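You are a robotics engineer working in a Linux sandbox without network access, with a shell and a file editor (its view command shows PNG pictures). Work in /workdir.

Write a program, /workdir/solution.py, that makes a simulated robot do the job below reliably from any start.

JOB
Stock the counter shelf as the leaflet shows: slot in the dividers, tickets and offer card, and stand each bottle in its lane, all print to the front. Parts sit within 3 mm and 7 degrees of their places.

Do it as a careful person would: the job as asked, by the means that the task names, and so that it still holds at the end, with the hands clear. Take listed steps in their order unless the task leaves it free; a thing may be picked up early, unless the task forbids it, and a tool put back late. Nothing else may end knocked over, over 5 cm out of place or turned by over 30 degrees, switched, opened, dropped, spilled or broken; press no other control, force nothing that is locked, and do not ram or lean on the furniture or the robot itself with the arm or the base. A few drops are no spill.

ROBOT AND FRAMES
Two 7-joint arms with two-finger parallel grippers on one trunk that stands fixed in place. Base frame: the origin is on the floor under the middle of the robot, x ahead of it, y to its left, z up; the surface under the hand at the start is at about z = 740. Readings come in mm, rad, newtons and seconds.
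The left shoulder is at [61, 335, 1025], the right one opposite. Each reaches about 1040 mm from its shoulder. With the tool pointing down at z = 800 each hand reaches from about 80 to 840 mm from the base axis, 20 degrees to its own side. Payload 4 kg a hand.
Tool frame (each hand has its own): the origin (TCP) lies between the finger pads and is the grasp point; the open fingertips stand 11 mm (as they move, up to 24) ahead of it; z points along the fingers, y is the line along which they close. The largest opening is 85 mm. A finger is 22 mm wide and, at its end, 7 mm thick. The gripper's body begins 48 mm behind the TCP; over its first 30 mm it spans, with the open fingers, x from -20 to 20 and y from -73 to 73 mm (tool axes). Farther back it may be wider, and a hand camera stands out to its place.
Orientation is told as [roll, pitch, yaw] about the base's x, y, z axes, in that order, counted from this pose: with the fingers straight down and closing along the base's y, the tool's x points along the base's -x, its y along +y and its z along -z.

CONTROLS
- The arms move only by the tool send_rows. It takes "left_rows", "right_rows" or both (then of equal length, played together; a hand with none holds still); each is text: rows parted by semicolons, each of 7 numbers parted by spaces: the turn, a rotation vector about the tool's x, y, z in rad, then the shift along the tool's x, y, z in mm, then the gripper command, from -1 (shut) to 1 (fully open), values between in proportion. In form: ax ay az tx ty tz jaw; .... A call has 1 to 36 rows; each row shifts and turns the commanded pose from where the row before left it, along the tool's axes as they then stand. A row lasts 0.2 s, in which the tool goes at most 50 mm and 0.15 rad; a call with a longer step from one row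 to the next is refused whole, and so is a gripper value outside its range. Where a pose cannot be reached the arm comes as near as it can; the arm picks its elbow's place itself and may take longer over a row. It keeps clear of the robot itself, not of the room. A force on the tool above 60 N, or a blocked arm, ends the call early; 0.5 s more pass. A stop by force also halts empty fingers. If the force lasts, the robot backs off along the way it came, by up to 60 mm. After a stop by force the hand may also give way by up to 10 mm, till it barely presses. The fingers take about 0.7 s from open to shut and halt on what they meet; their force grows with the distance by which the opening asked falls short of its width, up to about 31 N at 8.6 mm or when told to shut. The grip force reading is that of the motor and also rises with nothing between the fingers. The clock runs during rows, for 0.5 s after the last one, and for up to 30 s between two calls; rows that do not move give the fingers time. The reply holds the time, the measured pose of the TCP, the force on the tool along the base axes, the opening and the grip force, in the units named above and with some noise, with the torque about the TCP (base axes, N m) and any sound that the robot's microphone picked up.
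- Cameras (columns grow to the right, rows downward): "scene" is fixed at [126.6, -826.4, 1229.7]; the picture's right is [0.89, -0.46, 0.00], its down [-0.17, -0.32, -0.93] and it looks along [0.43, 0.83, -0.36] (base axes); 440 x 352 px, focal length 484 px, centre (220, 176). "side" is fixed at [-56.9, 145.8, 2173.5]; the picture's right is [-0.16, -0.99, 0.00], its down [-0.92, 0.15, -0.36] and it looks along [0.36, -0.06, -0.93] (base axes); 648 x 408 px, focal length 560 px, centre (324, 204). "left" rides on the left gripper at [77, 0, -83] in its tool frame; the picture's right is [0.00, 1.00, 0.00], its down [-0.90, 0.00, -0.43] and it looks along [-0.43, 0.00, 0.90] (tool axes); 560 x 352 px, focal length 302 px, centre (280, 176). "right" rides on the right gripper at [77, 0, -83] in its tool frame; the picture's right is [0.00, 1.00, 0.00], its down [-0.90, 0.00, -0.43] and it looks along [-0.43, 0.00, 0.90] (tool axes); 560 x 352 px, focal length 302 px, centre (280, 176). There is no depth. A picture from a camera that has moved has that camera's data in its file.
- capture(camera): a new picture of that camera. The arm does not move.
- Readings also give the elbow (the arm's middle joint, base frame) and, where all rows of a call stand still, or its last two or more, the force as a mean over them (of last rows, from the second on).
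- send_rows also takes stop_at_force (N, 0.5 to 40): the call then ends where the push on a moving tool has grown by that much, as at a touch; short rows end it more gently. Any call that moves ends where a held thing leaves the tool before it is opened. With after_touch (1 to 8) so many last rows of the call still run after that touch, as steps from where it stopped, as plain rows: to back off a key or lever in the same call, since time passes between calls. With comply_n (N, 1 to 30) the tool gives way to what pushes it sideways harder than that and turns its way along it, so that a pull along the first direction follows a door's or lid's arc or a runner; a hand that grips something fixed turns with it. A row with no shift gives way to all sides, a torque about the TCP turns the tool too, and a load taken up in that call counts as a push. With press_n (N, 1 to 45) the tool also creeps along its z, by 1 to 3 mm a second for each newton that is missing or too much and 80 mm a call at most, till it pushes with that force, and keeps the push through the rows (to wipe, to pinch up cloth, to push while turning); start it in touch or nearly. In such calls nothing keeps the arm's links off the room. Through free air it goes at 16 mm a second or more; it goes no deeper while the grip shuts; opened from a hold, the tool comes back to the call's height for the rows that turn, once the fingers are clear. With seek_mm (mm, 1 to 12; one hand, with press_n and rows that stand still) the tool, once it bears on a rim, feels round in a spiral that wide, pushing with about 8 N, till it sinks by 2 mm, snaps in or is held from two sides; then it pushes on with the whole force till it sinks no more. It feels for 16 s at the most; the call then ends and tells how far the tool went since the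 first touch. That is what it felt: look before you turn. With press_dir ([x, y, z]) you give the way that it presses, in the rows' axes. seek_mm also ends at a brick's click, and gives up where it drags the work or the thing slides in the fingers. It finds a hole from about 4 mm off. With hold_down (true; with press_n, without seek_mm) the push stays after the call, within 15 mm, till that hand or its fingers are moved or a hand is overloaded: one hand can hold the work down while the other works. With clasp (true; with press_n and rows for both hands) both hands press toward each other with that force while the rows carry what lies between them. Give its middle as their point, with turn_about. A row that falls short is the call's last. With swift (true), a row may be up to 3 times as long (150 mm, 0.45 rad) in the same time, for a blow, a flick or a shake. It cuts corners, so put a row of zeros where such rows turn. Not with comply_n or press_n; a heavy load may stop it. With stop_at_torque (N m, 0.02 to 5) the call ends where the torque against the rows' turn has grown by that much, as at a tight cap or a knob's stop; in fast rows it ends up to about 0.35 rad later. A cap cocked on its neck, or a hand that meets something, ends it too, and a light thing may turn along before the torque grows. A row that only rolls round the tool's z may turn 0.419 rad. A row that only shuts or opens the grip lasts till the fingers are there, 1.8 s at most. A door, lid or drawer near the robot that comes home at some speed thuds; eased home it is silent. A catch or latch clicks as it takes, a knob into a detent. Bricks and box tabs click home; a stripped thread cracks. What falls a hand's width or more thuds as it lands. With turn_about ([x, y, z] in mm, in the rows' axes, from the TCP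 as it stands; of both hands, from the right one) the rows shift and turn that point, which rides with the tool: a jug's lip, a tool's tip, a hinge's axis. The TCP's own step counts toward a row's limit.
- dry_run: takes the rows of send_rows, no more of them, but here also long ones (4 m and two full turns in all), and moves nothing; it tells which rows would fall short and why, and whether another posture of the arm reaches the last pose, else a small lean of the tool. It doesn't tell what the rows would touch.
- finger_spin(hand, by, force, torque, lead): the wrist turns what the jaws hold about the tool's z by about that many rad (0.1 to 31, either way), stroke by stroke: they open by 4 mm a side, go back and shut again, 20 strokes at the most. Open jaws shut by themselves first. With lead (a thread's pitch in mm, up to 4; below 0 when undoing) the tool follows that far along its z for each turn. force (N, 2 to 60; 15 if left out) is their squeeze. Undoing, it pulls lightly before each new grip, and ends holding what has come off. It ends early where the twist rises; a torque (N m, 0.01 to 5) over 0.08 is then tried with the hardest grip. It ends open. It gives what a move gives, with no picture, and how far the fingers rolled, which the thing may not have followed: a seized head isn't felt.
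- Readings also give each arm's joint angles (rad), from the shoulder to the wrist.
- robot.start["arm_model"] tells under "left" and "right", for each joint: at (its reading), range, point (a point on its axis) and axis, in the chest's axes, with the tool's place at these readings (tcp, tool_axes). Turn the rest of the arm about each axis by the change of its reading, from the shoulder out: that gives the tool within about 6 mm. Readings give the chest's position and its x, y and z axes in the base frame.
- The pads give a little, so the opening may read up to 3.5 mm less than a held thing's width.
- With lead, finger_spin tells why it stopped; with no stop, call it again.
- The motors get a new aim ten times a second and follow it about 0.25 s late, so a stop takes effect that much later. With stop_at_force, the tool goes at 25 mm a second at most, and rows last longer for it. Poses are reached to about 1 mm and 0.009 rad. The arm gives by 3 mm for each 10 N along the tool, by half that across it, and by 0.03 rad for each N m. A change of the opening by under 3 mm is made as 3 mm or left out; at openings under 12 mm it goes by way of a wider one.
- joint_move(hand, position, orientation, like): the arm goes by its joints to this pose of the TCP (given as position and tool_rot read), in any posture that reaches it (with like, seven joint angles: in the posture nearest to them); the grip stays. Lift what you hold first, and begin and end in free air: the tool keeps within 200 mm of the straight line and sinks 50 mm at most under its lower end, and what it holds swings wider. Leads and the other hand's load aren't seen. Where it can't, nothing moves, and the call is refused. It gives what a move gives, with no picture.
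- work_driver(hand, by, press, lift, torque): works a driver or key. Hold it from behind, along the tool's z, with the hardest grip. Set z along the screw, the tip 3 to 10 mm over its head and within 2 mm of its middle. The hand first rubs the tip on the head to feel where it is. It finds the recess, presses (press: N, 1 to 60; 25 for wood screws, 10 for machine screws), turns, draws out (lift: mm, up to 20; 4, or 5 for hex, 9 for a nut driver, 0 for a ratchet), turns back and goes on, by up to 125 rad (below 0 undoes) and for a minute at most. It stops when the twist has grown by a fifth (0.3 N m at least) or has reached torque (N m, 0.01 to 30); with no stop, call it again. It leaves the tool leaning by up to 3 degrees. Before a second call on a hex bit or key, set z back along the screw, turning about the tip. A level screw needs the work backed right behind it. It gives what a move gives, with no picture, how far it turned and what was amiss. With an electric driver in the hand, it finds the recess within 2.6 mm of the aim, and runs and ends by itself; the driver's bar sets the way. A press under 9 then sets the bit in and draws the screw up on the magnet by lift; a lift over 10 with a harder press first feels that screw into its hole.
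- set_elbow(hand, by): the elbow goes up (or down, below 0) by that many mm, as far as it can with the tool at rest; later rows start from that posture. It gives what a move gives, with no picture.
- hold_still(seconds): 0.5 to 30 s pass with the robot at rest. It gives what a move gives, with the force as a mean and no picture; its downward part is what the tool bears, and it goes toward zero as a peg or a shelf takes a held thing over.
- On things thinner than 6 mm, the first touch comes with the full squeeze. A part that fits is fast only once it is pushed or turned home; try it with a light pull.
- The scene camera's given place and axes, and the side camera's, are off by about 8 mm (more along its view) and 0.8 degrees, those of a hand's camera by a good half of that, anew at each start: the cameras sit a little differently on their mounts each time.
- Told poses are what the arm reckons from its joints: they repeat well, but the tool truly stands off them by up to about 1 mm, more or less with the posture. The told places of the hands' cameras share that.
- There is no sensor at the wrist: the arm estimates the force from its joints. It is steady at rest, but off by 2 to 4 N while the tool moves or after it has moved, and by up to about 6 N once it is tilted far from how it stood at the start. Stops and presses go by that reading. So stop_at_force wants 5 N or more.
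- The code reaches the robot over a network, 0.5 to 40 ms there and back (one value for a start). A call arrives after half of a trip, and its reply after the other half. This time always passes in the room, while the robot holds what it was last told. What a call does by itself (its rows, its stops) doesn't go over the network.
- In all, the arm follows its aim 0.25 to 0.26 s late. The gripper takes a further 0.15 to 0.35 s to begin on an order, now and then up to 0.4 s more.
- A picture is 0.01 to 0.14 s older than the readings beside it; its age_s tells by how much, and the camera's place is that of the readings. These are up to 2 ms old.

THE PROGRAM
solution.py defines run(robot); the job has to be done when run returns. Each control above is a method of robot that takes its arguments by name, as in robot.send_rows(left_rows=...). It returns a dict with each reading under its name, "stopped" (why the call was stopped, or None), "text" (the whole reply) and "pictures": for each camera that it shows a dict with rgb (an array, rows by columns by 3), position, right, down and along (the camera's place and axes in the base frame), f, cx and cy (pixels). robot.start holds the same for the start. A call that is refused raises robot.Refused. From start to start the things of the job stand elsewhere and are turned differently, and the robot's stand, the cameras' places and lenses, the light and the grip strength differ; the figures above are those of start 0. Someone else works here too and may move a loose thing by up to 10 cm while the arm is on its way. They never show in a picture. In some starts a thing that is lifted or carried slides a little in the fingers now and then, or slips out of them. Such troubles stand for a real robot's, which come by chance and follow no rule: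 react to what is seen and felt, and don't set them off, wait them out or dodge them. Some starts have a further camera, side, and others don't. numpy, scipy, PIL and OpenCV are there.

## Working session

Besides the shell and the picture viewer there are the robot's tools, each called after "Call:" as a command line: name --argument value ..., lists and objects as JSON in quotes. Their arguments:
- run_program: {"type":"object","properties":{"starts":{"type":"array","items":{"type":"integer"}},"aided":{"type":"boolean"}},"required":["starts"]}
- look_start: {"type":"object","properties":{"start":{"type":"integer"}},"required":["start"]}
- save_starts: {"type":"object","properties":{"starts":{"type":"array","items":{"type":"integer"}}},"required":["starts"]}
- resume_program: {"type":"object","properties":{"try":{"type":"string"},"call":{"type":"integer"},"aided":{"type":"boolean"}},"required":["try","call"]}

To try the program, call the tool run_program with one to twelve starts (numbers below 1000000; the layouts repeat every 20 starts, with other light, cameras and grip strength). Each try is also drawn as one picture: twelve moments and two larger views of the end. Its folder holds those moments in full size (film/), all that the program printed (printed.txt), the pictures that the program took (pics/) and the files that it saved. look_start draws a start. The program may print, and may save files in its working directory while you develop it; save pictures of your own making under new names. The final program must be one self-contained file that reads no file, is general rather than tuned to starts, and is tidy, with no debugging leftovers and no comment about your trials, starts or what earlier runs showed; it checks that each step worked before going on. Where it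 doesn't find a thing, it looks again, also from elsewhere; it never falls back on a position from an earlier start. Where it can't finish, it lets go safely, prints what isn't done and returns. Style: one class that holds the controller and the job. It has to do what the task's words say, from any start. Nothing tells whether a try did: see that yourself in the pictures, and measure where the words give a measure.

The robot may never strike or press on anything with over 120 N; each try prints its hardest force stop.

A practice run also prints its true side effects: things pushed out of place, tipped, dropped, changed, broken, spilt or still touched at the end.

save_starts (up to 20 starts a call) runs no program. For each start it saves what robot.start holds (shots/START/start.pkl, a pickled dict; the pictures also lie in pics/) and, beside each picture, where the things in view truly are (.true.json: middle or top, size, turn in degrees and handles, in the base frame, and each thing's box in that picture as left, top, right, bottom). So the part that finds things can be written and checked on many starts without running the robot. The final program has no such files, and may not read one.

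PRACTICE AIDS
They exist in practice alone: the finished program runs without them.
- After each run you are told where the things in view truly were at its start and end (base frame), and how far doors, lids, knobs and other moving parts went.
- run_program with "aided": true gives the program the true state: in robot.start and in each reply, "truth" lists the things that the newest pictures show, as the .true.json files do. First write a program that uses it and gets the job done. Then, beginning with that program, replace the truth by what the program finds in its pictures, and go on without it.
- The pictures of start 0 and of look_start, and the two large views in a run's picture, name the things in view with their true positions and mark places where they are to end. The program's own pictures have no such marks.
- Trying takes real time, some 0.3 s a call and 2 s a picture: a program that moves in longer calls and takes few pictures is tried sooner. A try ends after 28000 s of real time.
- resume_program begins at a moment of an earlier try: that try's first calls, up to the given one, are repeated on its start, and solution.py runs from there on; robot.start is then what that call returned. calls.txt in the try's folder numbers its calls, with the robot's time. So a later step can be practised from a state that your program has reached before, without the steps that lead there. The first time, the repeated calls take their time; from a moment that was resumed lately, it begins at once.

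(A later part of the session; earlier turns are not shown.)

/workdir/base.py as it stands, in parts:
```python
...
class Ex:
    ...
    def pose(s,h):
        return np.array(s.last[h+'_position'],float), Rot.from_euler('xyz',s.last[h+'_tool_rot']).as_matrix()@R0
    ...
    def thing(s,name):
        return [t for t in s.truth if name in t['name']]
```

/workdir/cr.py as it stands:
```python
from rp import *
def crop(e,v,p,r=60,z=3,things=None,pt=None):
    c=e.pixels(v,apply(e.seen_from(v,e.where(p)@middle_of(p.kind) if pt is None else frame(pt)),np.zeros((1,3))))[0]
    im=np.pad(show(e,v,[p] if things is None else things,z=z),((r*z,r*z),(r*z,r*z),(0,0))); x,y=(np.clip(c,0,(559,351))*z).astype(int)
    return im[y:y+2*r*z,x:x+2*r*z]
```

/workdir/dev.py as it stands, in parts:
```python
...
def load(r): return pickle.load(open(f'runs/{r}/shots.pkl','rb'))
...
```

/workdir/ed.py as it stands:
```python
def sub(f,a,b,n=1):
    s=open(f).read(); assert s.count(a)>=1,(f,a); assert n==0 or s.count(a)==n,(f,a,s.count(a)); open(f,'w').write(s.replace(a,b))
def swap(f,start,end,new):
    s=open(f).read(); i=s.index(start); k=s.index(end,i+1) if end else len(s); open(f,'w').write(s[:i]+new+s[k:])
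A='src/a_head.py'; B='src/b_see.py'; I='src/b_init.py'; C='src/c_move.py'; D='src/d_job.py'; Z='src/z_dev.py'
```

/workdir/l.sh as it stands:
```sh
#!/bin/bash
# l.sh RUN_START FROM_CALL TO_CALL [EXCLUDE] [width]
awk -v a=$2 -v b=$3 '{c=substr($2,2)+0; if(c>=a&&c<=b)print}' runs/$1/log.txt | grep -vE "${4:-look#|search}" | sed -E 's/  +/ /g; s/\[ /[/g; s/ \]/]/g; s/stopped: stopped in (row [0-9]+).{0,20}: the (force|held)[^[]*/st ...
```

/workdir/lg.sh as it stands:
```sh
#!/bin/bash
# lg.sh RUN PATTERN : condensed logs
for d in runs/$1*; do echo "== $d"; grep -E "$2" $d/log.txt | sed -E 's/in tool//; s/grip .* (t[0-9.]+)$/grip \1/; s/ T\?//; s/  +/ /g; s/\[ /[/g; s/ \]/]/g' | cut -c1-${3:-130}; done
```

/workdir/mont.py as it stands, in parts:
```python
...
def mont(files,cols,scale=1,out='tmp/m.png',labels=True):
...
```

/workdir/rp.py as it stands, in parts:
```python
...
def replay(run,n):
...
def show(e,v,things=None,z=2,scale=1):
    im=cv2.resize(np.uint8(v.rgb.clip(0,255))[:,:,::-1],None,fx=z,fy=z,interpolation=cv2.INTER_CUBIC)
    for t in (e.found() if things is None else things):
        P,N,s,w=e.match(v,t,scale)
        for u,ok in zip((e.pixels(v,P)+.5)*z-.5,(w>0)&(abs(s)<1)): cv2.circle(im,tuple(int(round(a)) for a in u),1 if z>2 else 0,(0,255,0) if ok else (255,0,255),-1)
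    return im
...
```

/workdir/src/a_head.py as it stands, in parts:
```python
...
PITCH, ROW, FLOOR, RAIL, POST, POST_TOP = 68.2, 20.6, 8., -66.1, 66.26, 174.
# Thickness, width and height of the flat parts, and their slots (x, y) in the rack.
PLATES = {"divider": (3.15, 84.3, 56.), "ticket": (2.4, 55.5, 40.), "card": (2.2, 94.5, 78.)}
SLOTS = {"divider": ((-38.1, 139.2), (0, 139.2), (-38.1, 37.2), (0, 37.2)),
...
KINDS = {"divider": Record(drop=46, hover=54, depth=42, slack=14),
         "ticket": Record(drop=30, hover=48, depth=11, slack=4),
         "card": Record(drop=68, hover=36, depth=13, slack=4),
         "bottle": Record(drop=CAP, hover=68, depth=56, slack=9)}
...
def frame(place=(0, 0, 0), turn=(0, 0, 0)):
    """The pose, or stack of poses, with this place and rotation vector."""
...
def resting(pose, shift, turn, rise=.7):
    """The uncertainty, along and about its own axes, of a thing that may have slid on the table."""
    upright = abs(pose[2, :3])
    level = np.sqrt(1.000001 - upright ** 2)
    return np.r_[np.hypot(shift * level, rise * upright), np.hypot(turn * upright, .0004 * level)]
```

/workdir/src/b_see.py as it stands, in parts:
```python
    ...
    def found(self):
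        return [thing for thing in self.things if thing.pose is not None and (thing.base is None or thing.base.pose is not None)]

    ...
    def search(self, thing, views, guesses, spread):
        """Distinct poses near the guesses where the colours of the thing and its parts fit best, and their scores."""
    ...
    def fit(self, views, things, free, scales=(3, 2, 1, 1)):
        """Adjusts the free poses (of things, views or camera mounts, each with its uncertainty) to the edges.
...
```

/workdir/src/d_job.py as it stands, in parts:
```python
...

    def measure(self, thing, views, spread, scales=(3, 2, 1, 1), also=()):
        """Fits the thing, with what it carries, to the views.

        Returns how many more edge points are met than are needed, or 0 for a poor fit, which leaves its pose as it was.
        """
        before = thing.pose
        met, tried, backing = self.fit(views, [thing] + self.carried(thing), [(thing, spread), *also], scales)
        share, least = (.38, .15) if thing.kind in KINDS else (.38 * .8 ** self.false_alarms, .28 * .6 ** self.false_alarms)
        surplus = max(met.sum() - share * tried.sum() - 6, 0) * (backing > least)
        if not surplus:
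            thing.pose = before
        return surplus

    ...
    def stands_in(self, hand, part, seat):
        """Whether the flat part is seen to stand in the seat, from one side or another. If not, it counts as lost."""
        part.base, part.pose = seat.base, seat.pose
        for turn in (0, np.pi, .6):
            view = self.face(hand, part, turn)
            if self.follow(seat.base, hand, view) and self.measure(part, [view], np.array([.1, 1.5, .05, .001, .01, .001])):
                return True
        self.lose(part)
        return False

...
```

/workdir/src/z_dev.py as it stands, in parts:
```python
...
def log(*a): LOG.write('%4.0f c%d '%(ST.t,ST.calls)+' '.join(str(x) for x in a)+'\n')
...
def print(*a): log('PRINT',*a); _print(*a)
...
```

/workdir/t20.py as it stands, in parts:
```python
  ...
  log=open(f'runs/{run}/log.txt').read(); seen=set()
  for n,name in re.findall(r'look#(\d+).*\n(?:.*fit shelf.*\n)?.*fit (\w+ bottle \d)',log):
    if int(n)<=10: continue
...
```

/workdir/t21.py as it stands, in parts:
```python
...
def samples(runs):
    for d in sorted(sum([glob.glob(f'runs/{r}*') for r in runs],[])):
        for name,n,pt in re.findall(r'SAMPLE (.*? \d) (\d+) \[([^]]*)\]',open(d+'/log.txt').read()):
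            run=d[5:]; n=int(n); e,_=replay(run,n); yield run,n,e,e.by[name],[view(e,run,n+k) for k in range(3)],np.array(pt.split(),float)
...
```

View /workdir/tmp/m.png

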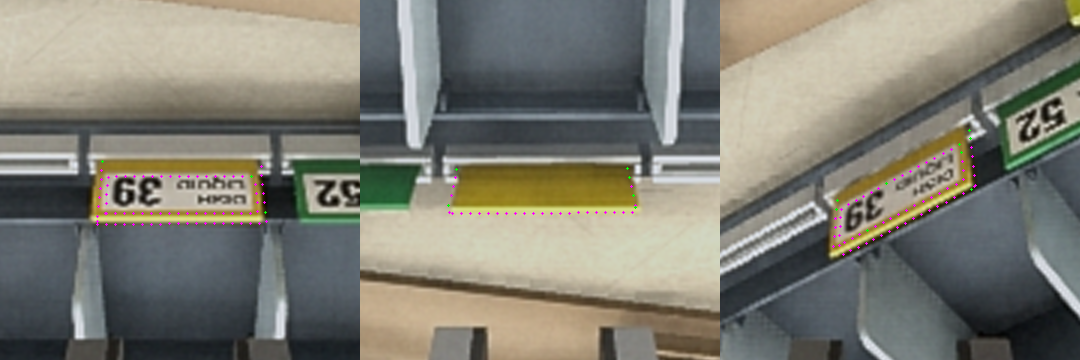

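```bash
cd /workdir && export OMP_NUM_THREADS=1 OPENBLAS_NUM_THREADS=1 && cat > t30.py <<'EOF'
from cr import *
import re,collections
R=collections.defaultdict(list); F=collections.defaultdict(list); SP=np.array([.3,1.5,.6,.002,.02,.002])
for d in sorted(glob.glob('runs/030*')):
    run=d[5:]; n=None; out=[]
    for l in open(d+'/log.txt'):
        if ' release' in l: n=0
        if 'look#' in l and n==0: n=int(re.search(r'look#(\d+)',l).group(1))
        m=re.search(r'INSPECT ((ticket|divider|card) \d)',l)
        if m and n:
            e,v=replay(run,n); p=e.by[m.group(1)]; n=None
            if p.base is not e.shelf: continue
            e.measure(e.shelf,[v],resting(np.eye(4),3,.02,.1)); b=p.pose
            met,tried,bk=e.fit([v],[p],[(p,SP)]); D=inv(b)@p.pose
            R[p.kind].append((met[0]/tried[0],tried[0],bk,*D[:3,3])); 
            if p.kind=='ticket': out.append('%d/%d z%.1f'%(met[0],tried[0],D[2,3]))
            q=frame((0,-PITCH,0))@b
            if p.kind!='card' and q[1,3]>-140 and not any(t.base is e.shelf and norm(t.pose[:3,3]-q[:3,3])<9 for t in e.found()):
                p.pose=q; met,tried,bk=e.fit([v],[p],[(p,SP)]); F[p.kind].append(met[0]/tried[0])
    print(run[-2:],*out)
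for k in R: a=np.array(R[k]); print(k,len(a),'min',a.min(0),'mean',a.mean(0),'sd',a.std(0)[3:],'false',np.sort(F[k])[-4:])
EOF
python -u t30.py
```

```text
31 63/67 z-0.1 61/64 z-0.2 64/73 z-0.4 70/74 z-0.3 69/74 z-0.1
32 46/50 z-0.5 85/93 z-0.2 37/74 z-0.7
40 31/31 z-0.9 49/49 z-0.6 31/31 z-0.8 31/31 z-0.9 31/31 z-1.0
41 69/73 z-0.2 85/91 z-0.4 64/76 z-0.5 70/76 z-0.4 71/75 z-0.6
42
43 53/58 z-0.1 81/93 z-0.3 59/75 z-0.9 71/78 z-0.3 71/73 z-0.5
44 67/72 z-0.3 55/61 z-0.5 47/63 z-0.6 67/72 z-0.2 70/74 z-0.1
45 66/72 z-0.1 81/90 z-0.7 44/72 z-0.3 67/72 z-0.3 66/72 z-0.1
46 70/72 z-0.8 84/92 z-0.2 56/74 z-0.7 66/73 z-0.5 72/73 z-0.6
47 66/72 z-0.5 81/91 z-0.3 40/73 z-0.3 66/73 z-0.2 65/72 z-0.5
48 70/75 z-0.3 86/93 z-0.5 62/74 z-1.0 62/75 z-0.5 68/75 z-0.7 61/72 z-0.1
49 72/74 z-0.2 85/92 z-0.7 61/74 z-1.0 50/73 z-0.3 68/73 z-0.6 63/73 z-0.0
divider 46 min [ 0.87 74.    0.68 -0.18 -0.86 -0.55] mean [  0.98 100.09   0.93  -0.     0.05  -0.08] sd [0.08 0.45 0.2 ] false [0.08 0.11 0.12 0.12]
ticket 55 min [ 0.5  31.    0.47 -0.31 -0.99 -1.04] mean [ 0.89 71.24  0.81 -0.1   0.12 -0.44] sd [0.12 0.59 0.27] false [0.11 0.11 0.12 0.15]
card 9 min [ 0.76 85.    0.76 -0.11 -0.72 -1.37] mean [  0.79 256.22   0.8    0.06  -0.08  -0.02] sd [0.15 0.29 0.5 ] false []
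```

```bash
cd /workdir && cat > /tmp/e.py <<'EOF'
from ed import *
sub(A,'(2.4, 55.5, 40.)','(2.4, 55.5, 39.6)')
sub(A,'Record(drop=30,','Record(drop=29.6,')
sub(D,'def measure(self, thing, views, spread, scales=(3, 2, 1, 1), also=()):','def measure(self, thing, views, spread, scales=(3, 2, 1, 1), also=(), share=.38):')
sub(D,'share, least = (.38, .15) if thing.kind in KINDS else (.38 * .8','share, least = (share, .15) if thing.kind in KINDS else (share * .8')
sub(D,'np.array([.1, 1.5, .05, .001, .01, .001])):','np.array([.3, 1.5, .6, .002, .02, .002]), share=.24):')
EOF
PYTHONPATH=. python /tmp/e.py; ./lg.sh 030_start42 "DROP|LOCATE|TOUCH|TAKEN|EXAM|HANDED|PRINT|INSPECT|SOUND|PICK|stopped" 140 | sed -E 's/stopped: stopped//; s/the force on the tool changed by as much as//' | head -48 | tail -38
```

```text
 262 c129 TOUCH left gap 65.0 tilt 1 at [0.8 -1.3 -21.8] F [4.4, -0.7, 2.9] Terr [-0.3 -0.5 0.9] 1 tt90
 265 c131 PRINT Setback: the left hand has lost its part
 298 c150 LOCATE divider 1 None [399. 176. 761.3] y13.4 t90.2 slope 1 Terr [-0. 1. 0.3] 0 tt90 #34
 318 c158 TOUCH left gap 18 tilt 0 at [-0.3 0.4 3.1] F [-0.6, -1.6, -0.6] Terr [-0.4 0.2 0.6] 0 tt90
 360 c181 LOCATE divider 1 None [388.6 179.9 761.4] y13.6 t90.2 slope 1 Terr [0.6 0.9 0.4] 1 tt90 #41
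 377 c189  in row 6 (left hand):  w [65.5, 85.0] [[389.5, 188.1, 796.8]]
 383 c190 TOUCH left gap 65.0 tilt 1 at [-0.9 -2. -12.8] F [2.6, -0.7, -0.2] Terr [8.2 0.3 0.8] 1 tt90
 387 c193 TAKEN (51.1, 0.0) 65.1 False
 387 c193 PRINT Setback: the fingers missed the divider 1
 420 c212 LOCATE divider 1 None [378.4 180.1 761.2] y13.1 t90.1 slope 1 Terr [0.4 1.1 0.2] 0 tt90 #48
 438 c220  in row 2 (left hand):  w [66.1, 85.0] [[379.1, 178.7, 813.7]]
 444 c221 TOUCH left gap 65.0 tilt 1 at [-0.5 -0.9 -30.4] F [3.3, -2.2, -0.7] Terr [0.4 -0. 1.1] 0 tt90
 448 c224 TAKEN (50.8, 0.1) 64.8 False
 448 c224 PRINT Setback: the fingers missed the divider 1
 483 c244 LOCATE divider 1 None [370.2 179.2 761.2] y-165.6 t90.8 slope 1 Terr [0.2 1.2 0.2] 179 tt90 #55
 500 c252  in row 4 (left hand):  w [66.1, 85.0] [[369.4, 185.7, 808.3]]
 506 c253 TOUCH left gap 65.0 tilt 1 at [-0.2 0.1 -23.7] F [0.7, -2.8, -1.2] Terr [9.1 1. 0.9] 178 tt90
 510 c256 TAKEN (50.8, 0.1) 64.8 False
 510 c256 PRINT Setback: the fingers missed the divider 1
 545 c276 LOCATE divider 1 None [361.6 177.7 761.2] y15.9 t90.7 slope 1 Terr [0.6 0.7 0.2] -0 tt90 #62
 565 c284 TOUCH left gap 18 tilt 0 at [0.2 0.1 2.5] F [-0.1, -1.6, -1.0] Terr [0.3 -0.2 0.9] -0 tt90
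 609 c308 LOCATE divider 1 None [358. 179.6 761.3] y-156.3 t90.3 slope 1 Terr [0. 0.6 0.3] 180 tt90 #69
 626 c316  in row 5 (left hand):  w [65.5, 85.0] [[363.8, 164.6, 796.1]]
 632 c317 TOUCH left gap 65.0 tilt 1 at [-0.5 0.9 -17.7] F [3.0, -0.8, 0.2] Terr [6.5 1.1 0.8] -179 tt90
 636 c320 TAKEN (51.1, 0.1) 65.1 False
 636 c320 PRINT Setback: the fingers missed the divider 1
 672 c340 LOCATE divider 1 None [350.8 179. 761.3] y22.9 t90.1 slope 1 Terr [-0.2 1. 0.3] -0 tt90 #76
 689 c348  in row 6 (left hand):  w [65.5, 85.0] [[365.4, 142.9, 791.4]]
 694 c349 TOUCH left gap 65.0 tilt 16 at [-0.2 -0.5 -15.1] F [2.3, -0.2, -1.3] Terr [3.5 0.8 0.4] -1 tt90
 698 c352 TAKEN (51.1, 1.5) 65.1 False
 698 c352 PRINT Setback: the fingers missed the divider 1
 733 c371 LOCATE divider 1 None [337.4 174.1 761.4] y25.4 t90.3 slope 1 Terr [0.4 1.1 0.4] -1 tt90 #83
 762 c384  in row 12 (right hand):  [85.0, 65.5] [[323.2, 201.5, 779.5]]
 768 c385 TOUCH right gap 65.0 tilt 0 at [-0.2 -0. -0.6] F [0.5, 0.4, 0.5] Terr [-2.1 0.3 1.3] 0 tt90
 775 c387 TAKEN (60.5, 27.5) 59.8 True
 791 c392 SOUND ['heard: thud']
 792 c395 EXAMINE right 53.9 True [7. -2.1 -1.9] [32.5 -6.3 176.5] Terr [2.2 0.3 0.7] 179 tt64 #86
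 831 c412 HANDED left 2.8 [-0. 27.8 18.1] y90.0 t30.0
```

```bash
cd /workdir && ./lg.sh 030_start42 "LOCATE|TOUCH|TAKEN|PRINT|INSPECT|SOUND|PICK" 140 | head -9; ./l.sh 030_start42 129 131 xx 170; python - <<'EOF'
from cr import *
ims=[]
for n in (19,26,27,34,83,84):
    e,v=replay('030_start42',n); ims.append(crop(e,v,None,88,2,things=[t for t in (e.rack,e.by['divider 1']) if t.pose is not None],pt=(400,165,760)))
mont(ims,3,1,'tmp/m.png')
EOF
```

```text
== runs/030_start42
 60 c38 PICK divider 1 None left 0.00 [418.6 162.6 793.7] y1.7 t0.0 grip t0.0
 116 c56 SOUND ['heard: thud']
 116 c56 PRINT Setback: the left hand has lost its part
 142 c68 INSPECT divider 1 False [0. 0. 0.] [0. 0. 0.] real 758 cpu 101
 174 c88 LOCATE divider 1 None [412. 162. 761.3] y0.4 t89.7 slope 1 Terr [1. 1. 0.3] 0 tt90 #20
 195 c96 TOUCH left gap 0 tilt 0 at [0.2 0.6 2.1] F [0.3, -1.8, -0.6] Terr [0.4 -0.1 0.9] 0 tt90
 239 c120 LOCATE divider 1 None [404.1 176.2 761.4] y13.7 t89.5 slope 1 Terr [0.1 0.2 0.4] -0 tt90 #27
 262 c129 TOUCH left gap 65.0 tilt 1 at [0.8 -1.3 -21.8] F [4.4, -0.7, 2.9] Terr [-0.3 -0.5 0.9] 1 tt90
c129 TOUCH left gap 65.0 tilt 1 at [0.8 -1.3 -21.8] F [4.4, -0.7, 2.9] Terr [-0.3 -0.5 0.9] 1 tt90
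c131 PRINT Setback: the left hand has lost its part
```

View /workdir/tmp/m.png

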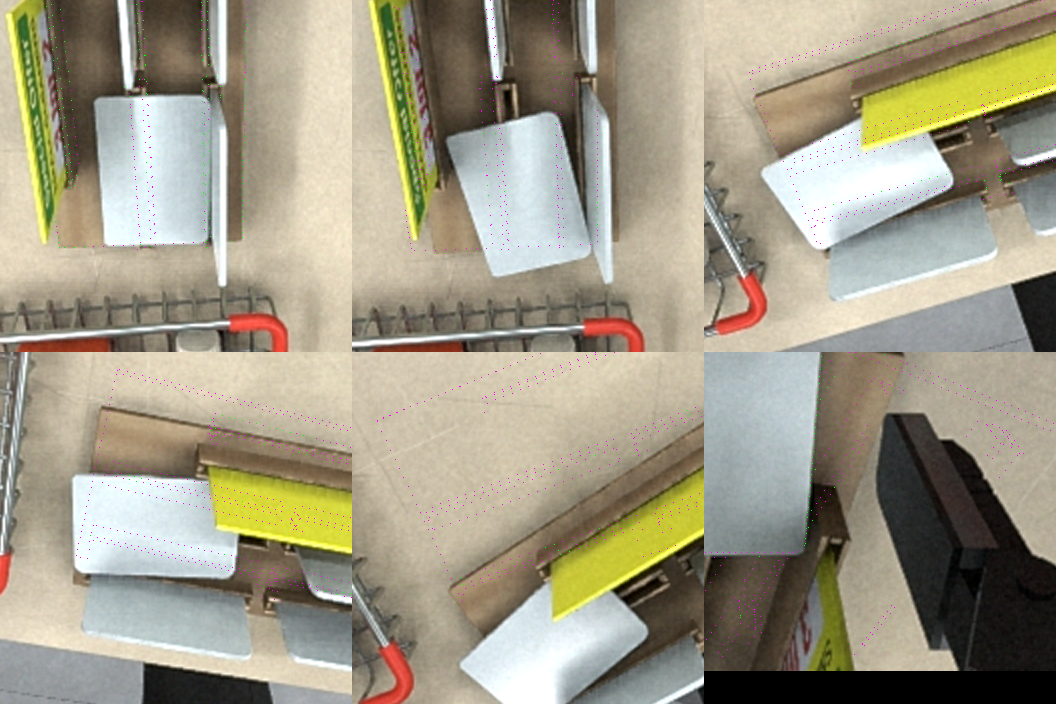

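```bash
cd /workdir && ./l.sh 030_start41 605 655 "search|fit (blue|green|yellow)" 150 | grep -vE "^c636 fit" | head -30;  ./l.sh 030_start41 636 636 "search" 150 | tail -6; grep -E "PICK red|met something" runs/030_start41/log.txt | head -8 | cut -c1-150
```

```text
c605 stop row 12 force [14.7, 1.9] [[546.2, -113.5, 788.5]]
c605 LOWER 0.2 Terr [1.2 -0.5 0.4] 0 tt0
c605 release [-65.9 -136.7 38.2] y-0.1 t0.1 F [0.6, -0.7, 0.8] Terr [1.2 -0.5 0.4] 0 tt0
c610 look#106 right [440.9 -106.1 953.1] y-3.8 t17.4 w 14.7 q567 [0.8 1. 1.7] model 1.9 s0.22
c610 fit shelf 991/1233 b0.75 d [-0.2 -0. 0.1] [0. -0. 0.1] Terr [0.5 -0.3 0.3] 0 tt0
c610 fit ticket 2 69/75 b0.91 d [-0.1 0.2 -0.] [-0. -0.1 0.] Terr [-0.1 -0. 0.2] -1 tt0
c610 INSPECT ticket 2 True [-0.1 0.2 -0.] [-0. -0.1 0.] Terr [-0.1 -0. 0.2] -1 tt0 real 2988 cpu 179
c610 PICK red bottle 8 red left 0.15 [690.8 299.1 761.3] y-96.8 t90.0 grip [-12.9 0. -69.3] y180.0 t70.0
c618 look#107 left [698.8 368.6 829.1] y83.1 t19.8 w 63.7 q567 [0.7 1.2 1.3] model -1.3 s0.45
c618 fit red bottle 8 368/489 b0.73 d [0.5 -0.2 1.7] [-0.2 0. -0.]
c626 held w 53.1
c628 stop row 6 held [0.0, 14.7] [[700.5, 364.4, 871.7]]
c628 PRINT Setback: the left hand has lost its part
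c633 look#108 left [611.3 246.8 1018.9] y31.2 t0.2 w 63.7 q567 [0.4 1.5 2.2] model -2.3 s0.50
c636 look#109 left [668.4 230.3 1025.6] y132.2 t16.8 w 63.7 q567 [0.2 1.1 0.5] model -0.5 s0.27
c636 PICK red bottle 8 red left 0.18 [693.3 300.6 762.] y-96.3 t90.0 grip [-12.9 0. -69.3] y180.0 t70.0
c639 look#110 left [701.1 368.9 830.7] y83.9 t19.7 w 63.7 q567 [0.6 1.2 1.3] model -1.3 s0.47
c639 fit red bottle 8 376/490 b0.72 d [1. 0.3 0.4] [0. 0. -0.]
c643 stop row 5 force [63.7, 14.7] [[701.5, 368.6, 791.9]]
c644 PRINT Setback: the fingers met something at the red bottle 8
c644 PICK red bottle 8 red left 0.40 [693.5 300.1 761.] y-96.3 t90.0 grip [-12.9 0. -69.3] y180.0 t70.0
c646 look#111 left [700.6 368.9 829.9] y83.2 t20.0 w 63.7 q567 [0.6 1.2 1.3] model -1.3 s0.46
c646 fit red bottle 8 391/491 b0.77 d [0.2 -0.2 -0.1] [-0. 0. -0.]
c650 stop row 5 force [63.7, 14.7] [[701.2, 368.5, 791.1]]
c651 PRINT Setback: the fingers met something at the red bottle 8
c651 PICK red bottle 8 red left 0.63 [693.4 300.2 760.8] y-96.3 t90.0 grip [-12.9 0. -69.3] y180.0 t70.0
c653 look#112 left [701.4 369.2 828.7] y83.8 t19.8 w 63.7 q567 [0.6 1.2 1.3] model -1.3 s0.48
c653 fit red bottle 8 376/498 b0.72 d [-0.1 0.1 -0.1] [0. 0. -0.]
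c636 fit red bottle 9 391/460 b0.84 d [-0.5 -0.3 -1.6] [-0.1 0. 0.] [543.2 443.1 761.6] y83.6 t90.0
c636 fit red bottle 8 352/375 b0.93 d [-0.3 2.7 -0.2] [-1.2 0. 0.] [693.3 300.6 762.] y-96.3 t90.0
c636 fit red bottle 8 221/306 b0.72 d [-1.3 -1.5 -0.6] [2.6 -0. -0.] [710.6 461.1 762.9] y83.9 t90.0
c636 fit red bottle 8 280/377 b0.67 d [-2.2 39.4 -0.7] [-25.2 0. 0.] [692.3 300.1 762.3] y-97.0 t90.0
c636 fit red bottle 8 229/312 b0.73 d [-2.7 20.2 6.6] [-10.5 -0. 0.] [710.6 461.1 762.9] y83.9 t90.0
c636 PICK red bottle 8 red left 0.18 [693.3 300.6 762.] y-96.3 t90.0 grip [-12.9 0. -69.3] y180.0 t70.0
1217 c610 PICK red bottle 8 red left 0.15 [690.8 299.1 761.3] y-96.8 t90.0 grip [-12.9   0.  -69.3] y180.0 t70.0
1256 c636 PICK red bottle 8 red left 0.18 [693.3 300.6 762. ] y-96.3 t90.0 grip [-12.9   0.  -69.3] y180.0 t70.0
1269 c644 PRINT Setback: the fingers met something at the red bottle 8
1269 c644 PICK red bottle 8 red left 0.40 [693.5 300.1 761. ] y-96.3 t90.0 grip [-12.9   0.  -69.3] y180.0 t70.0
1277 c651 PRINT Setback: the fingers met something at the red bottle 8
1277 c651 PICK red bottle 8 red left 0.63 [693.4 300.2 760.8] y-96.3 t90.0 grip [-12.9   0.  -69.3] y180.0 t70.0
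1284 c658 PRINT Setback: the fingers met something at the red bottle 8
1284 c658 PICK red bottle 8 red left 0.85 [693.4 300.3 760.8] y-96.3 t90.0 grip [-12.9   0.  -69.3] y180.0 t70.0
```

```bash
cd /workdir && for s in 44 31; do grep -B4 "met something" runs/030_start$s/log.txt | grep -E "look|stopped" | sed -E 's/stopped: stopped//; s/the force on the tool changed by as much as//' | cut -c1-110; done; python - <<'EOF'
from cr import *
import re
ims=[]
L=[('030_start41',108),('030_start41',110)]
for s in (44,31):
    for l in open(f'runs/030_start{s}/log.txt'):
        if 'look#' in l: n=int(re.search(r'look#(\d+)',l).group(1))
        if 'met something' in l: L.append((f'030_start{s}',n)); break
for r,n in L:
    e,v=replay(r,n); ims.append(show(e,v,[t for t in e.found() if t.colour=='red'],z=1))
mont(ims,2,1,'tmp/m.png')
EOF
```

```text
1174 c661  look#92 left [395.2 369.4 829.8] y84.4 t20.2 w 62.8 q567 [0.9 0.8 0.7] model -0.6 s0.00
1179 c665    in row 4 (left hand):  w [62.8, 40.0] [[395.1, 368.8, 791.5]]
1182 c668  look#93 left [395.1 368.3 829.9] y84.0 t20.2 w 62.8 q567 [0.9 0.8 0.7] model -0.6 s0.00
1187 c672    in row 4 (left hand):  w [63.2, 40.0] [[394.3, 368.1, 792.3]]
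 678 c381  look#56 left [550.8 363.1 829.8] y94.8 t20.1 w 62.8 q567 [0.3 0.9 1.2] model -0.9 s0.00
 682 c385    in row 4 (left hand):  w [62.8, 14.8] [[552.0, 362.6, 792.1]]
```

View /workdir/tmp/m.png

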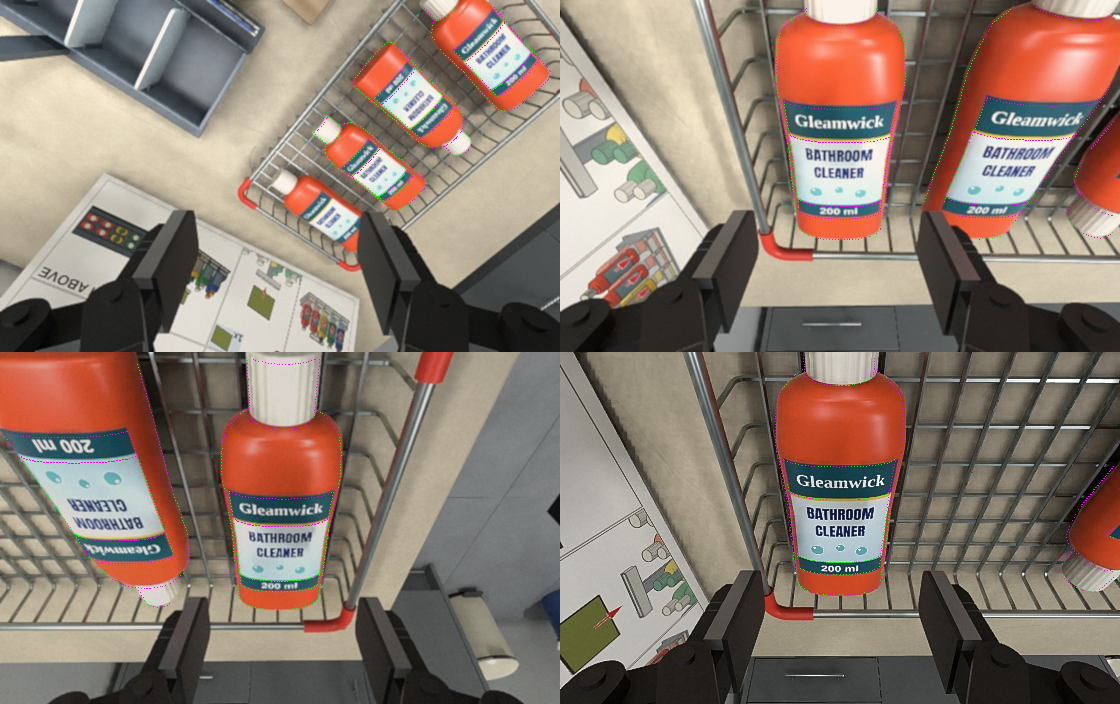

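```bash
cd /workdir && grep -B3 "finds no way" runs/030_start47/log.txt | grep -vE "fit |search|^--" | cut -c1-250 | sed -E 's/  +/ /g' | head -12; grep -B2 "fell short" runs/030_start31/log.txt | cut -c1-150;  grep -B16 "not as it was" runs/030_start46/log.txt | grep -vE "search" | cut -c1-120 | head -3; grep -c DRY runs/030*/log.txt | cut -d: -f2 | xargs
```

```text
1144 c643 DRY left hand would fall short: row 28, 29, 30 (row 28: joint 1 at its end (1 is at the shoulder); short by 22.0 mm and 0.0 rad; another posture of the arm reaches the last pose)
1144 c644 DRY left hand would fall short: row 28, 29, 30 (row 28: joint 1 at its end (1 is at the shoulder); short by 30.0 mm and 0.017 rad; another posture of the arm reaches the last pose)
1144 c645 DRY left hand would fall short: row 28, 29, 30 (row 28: joint 1 at its end (1 is at the shoulder); short by 18.0 mm and 0.0 rad; another posture of the arm reaches the last pose)
1144 c645 PRINT Setback: the left hand finds no way
1182 c665 DRY left hand would fall short: row 18, 23, 24, 25, 26 (row 18: joint 1 at its end (1 is at the shoulder); short by 1.0 mm and 0.07 rad; another posture of the arm reaches the last pose)
1182 c666 DRY left hand would fall short: row 6, 7, 24, 25, 26, 27 (row 6: joint 1 at its end (1 is at the shoulder); short by 12.0 mm and 0.052 rad; another posture of the arm reaches the last pose)
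1182 c667 DRY left hand would fall short: row 24, 25, 26, 27 (row 24: joint 1 at its end (1 is at the shoulder); short by 26.0 mm and 0.0 rad; another posture of the arm reaches the last pose)
1182 c667 PRINT Setback: the left hand finds no way
1199 c683 DRY left hand would fall short: row 10, 11, 12, 13, 14, 15, 16, 17, 18, 19, 20, 21, 22, 23, 24, 25, 26, 27, 28, 29, 30 (row 10: joint 1 at its end (1 is at the shoulder); short by 0.0 mm and 0.052 rad; another posture of the arm reaches the
1199 c684 DRY left hand would fall short: row 5, 6, 7, 8, 9, 10, 11, 12, 13, 14, 15, 16, 17, 18, 19, 20, 21, 22, 23, 24, 25, 26, 27, 28, 29, 30 (row 5: joint 1 at its end (1 is at the shoulder); short by 27.0 mm and 0.14 rad; another posture of the a
1199 c685 DRY left hand would fall short: row 27, 28, 29, 30 (row 27: joint 1 at its end (1 is at the shoulder); short by 9.0 mm and 0.0 rad; another posture of the arm reaches the last pose)
1199 c685 PRINT Setback: the left hand finds no way
 816 c464   LOWER -0.1 Terr [ 0.8 -0.4  0.2] -2 tt0
 816 c464   release [ 21.3 137.2 146.9] y-0.0 t0.1 F [-2.0, -1.4, 5.8] Terr [ 0.8 -0.4  0.2] -2 tt0
 819 c466 PRINT Setback: the right hand fell short by 7 mm
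 333 c172 PICK ticket 3 blue left 0.00 [ 477.9 -150.1  778.3] y6.9 t0.0 grip [ 0.   3.3 11.7] y90.0 t11.2
 350 c179  look#29 left [ 478.  -146.8  845.1] y96.8 t11.3 w 14.8 q567 [0.4 0.9 0.4] model -0.5 s0.24
 350 c179   fit rack 443/612 b0.25 d [-0.4 -1.1 -0. ] [ 0. -0. -0.]  
0 0 0 0 0 1 0 0 0 53 7 0
```

```bash
cd /workdir && grep -E "PICK|finds no|look#|INSPECT" runs/030_start47/log.txt | awk '{c=substr($2,2)+0; if(c>=610&&c<=790)print}' | sed -E 's/  +/ /g; s/\[ /[/g' | cut -c6-125 | head -30; grep DRY runs/030_start4[48]/log.txt | cut -d: -f2- | cut -c1-160 | sed -E 's/row ([0-9]+,? )+//' | head -3; python - <<'EOF'
import pickle
s=pickle.load(open('shots/11/start.pkl','rb'))
m=s['arm_model']['left']
print(m if not isinstance(m,dict) else {k:v for k,v in m.items()})
EOF
```

```text
c613 look#85 left [445.6 362. 992.8] y80.1 t80.0 w 53.2 q567 [-0.6 1.8 2.5] model -2.5 s0.63
c618 look#86 left [446.7 361.3 878.1] y80.1 t79.9 w 53.2 q567 [-0.4 1.6 2.4] model -2.6 s0.73
c625 PICK red bottle 9 red left 0.50 [443.6 348.2 883. ] y-100.0 t0.0 grip [-3.2 0.8 16.9] y165.0 t11.2
c629 look#87 left [445.5 351.1 956. ] y65.0 t11.5 w 40.5 q567 [0.1 1.1 2.1] model -2.0 s0.31
c645 PRINT Setback: the left hand finds no way
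c653 look#88 right [452.5 -130.3 1048.7] y66.7 t68.6 w 85.0 q567 [-1.1 1.3 -1.6] model -1.6 s0.01
c654 look#89 left [469.2 49.4 1085.9] y-123.5 t26.1 w 25.5 q567 [-0. 0.9 -1.5] model 1.5 s0.00
c667 PRINT Setback: the left hand finds no way
c672 look#90 right [463.3 -159.9 1037.3] y-108.1 t86.5 w 85.0 q567 [-1.3 1.1 1.8] model 1.9 s0.19
c673 look#91 left [473.4 34.5 1071.8] y-92.1 t30.5 w 25.5 q567 [-0.1 1.1 -2. ] model 1.9 s0.19
c685 PRINT Setback: the left hand finds no way
c691 look#92 right [479. -179.9 1068.1] y72.9 t64.2 w 85.0 q567 [-1.2 1.3 -1. ] model -1.0 s0.00
c692 look#93 left [493.6 -6.1 1100.3] y-119.2 t30.7 w 25.5 q567 [0.4 0.8 -2. ] model 1.9 s0.22
c705 PRINT Setback: the left hand finds no way
c710 look#94 right [581.7 -241.9 1034.6] y-87.5 t89.3 w 85.0 q567 [-0.8 1.5 1.9] model 2.1 s0.40
c711 look#95 left [551.2 -41.7 1059.3] y-85.4 t38.3 w 25.5 q567 [0.2 0.7 -2.2] model 1.9 s0.21
c723 PRINT Setback: the left hand finds no way
c728 look#96 right [408.2 -196.6 1064.4] y99.8 t59.4 w 85.0 q567 [-1. 1.3 -0.2] model -0.3 s0.00
c729 look#97 left [422.6 -17.9 1082.3] y-99.0 t23.1 w 25.5 q567 [0.1 1.2 -2.2] model 2.0 s0.32
c741 PRINT Setback: the left hand finds no way
c747 look#98 right [417.2 -127. 1068. ] y76.3 t60.0 w 85.0 q567 [-1.1 1.2 -1.2] model -1.3 s0.00
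c748 look#99 left [425.1 49.1 1094.4] y-110.1 t24.3 w 25.5 q567 [0.1 1. -1.8] model 1.9 s0.19
c761 look#100 left [525.1 -13.4 1082.2] y165.0 t9.9 w 25.5 q567 [-0.5 1.5 -0.1] model 0.6 s0.48
c766 look#101 left [525.1 -12. 972.8] y165.2 t9.8 w 25.5 q567 [-0.5 1.2 -0. ] model 0.6 s0.17
c775 look#102 left [524.3 -14.4 985.4] y15.3 t0.3 w 39.5 q567 [-0.1 1.4 2.3] model -2.1 s0.46
c775 INSPECT red bottle 9 True [-0.5 -0.2 0. ] [0. 0. -0.4] T? real 3320 cpu 140
c783 look#103 right [498.4 -353.7 976.1] y65.2 t17.2 w 85.0 q567 [-0.2 0.8 -1.7] model -2.0 s0.30
c783 PICK blue bottle 5 blue right 0.06 [524.1 -339.4 882.5] y-158.5 t0.1 grip [-4.5 -4.5 17.6] y-135.0 t22.5
c787 look#104 right [527.1 -333. 956. ] y66.3 t22.7 w 39.5 q567 [0.3 1.4 -2.3] model -2.5 s0.62
1638 c875 DRY left hand would fall short: (row 24: joint 1 at its end (1 is at the shoulder); short by 8.0 mm and 0.035 rad; anot
1638 c876 DRY left hand would fall short: (row 28: joint 1 at its end (1 is at the shoulder); short by 65.0 mm and 0.0 rad; another posture of th
1638 c877 DRY left hand would fall short: (row 14: joint 1 at its end (1 is at the should
{'at': [0.17994, 0.37333, -0.52849, 1.29085, 0.185, 1.52472, 2.45515], 'range': [[-3.05433, 3.05433], [-2.19911, 2.19911], [-3.05433, 3.05433], [0.03491, 2.53073], [-3.05433, 3.05433], [-2.04204, 2.04204], [-3.05433, 3.05433]], 'point': [[60.0, 330.0, -128.4], [61.0, 335.3, 0.0], [137.6, 327.8, 195.9], [209.2, 309.2, 392.9], [366.3, 172.4, 384.7], [448.1, 105.2, 379.9], [448.0, 105.0, 212.4]], 'axis': [[0.0, 0.0, -1.0], [0.1789, 0.9839, 0.0], [0.3589, -0.0653, 0.9311], [0.6164, 0.7657, -0.1839], [0.7728, -0.633, -0.0454], [0.6337, 0.7736, -0.0001], [0.0005, -0.0005, -1.0]], 'slides': [False, False, False, False, False, False, False], 'tcp': [448.1, 104.9, 70.4], 'tool_axes':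 [[-1.0, -0.0001, -0.0005], [-0.0001, 1.0, -0.0005], [0.0005, -0.0005, -1.0]]}
```

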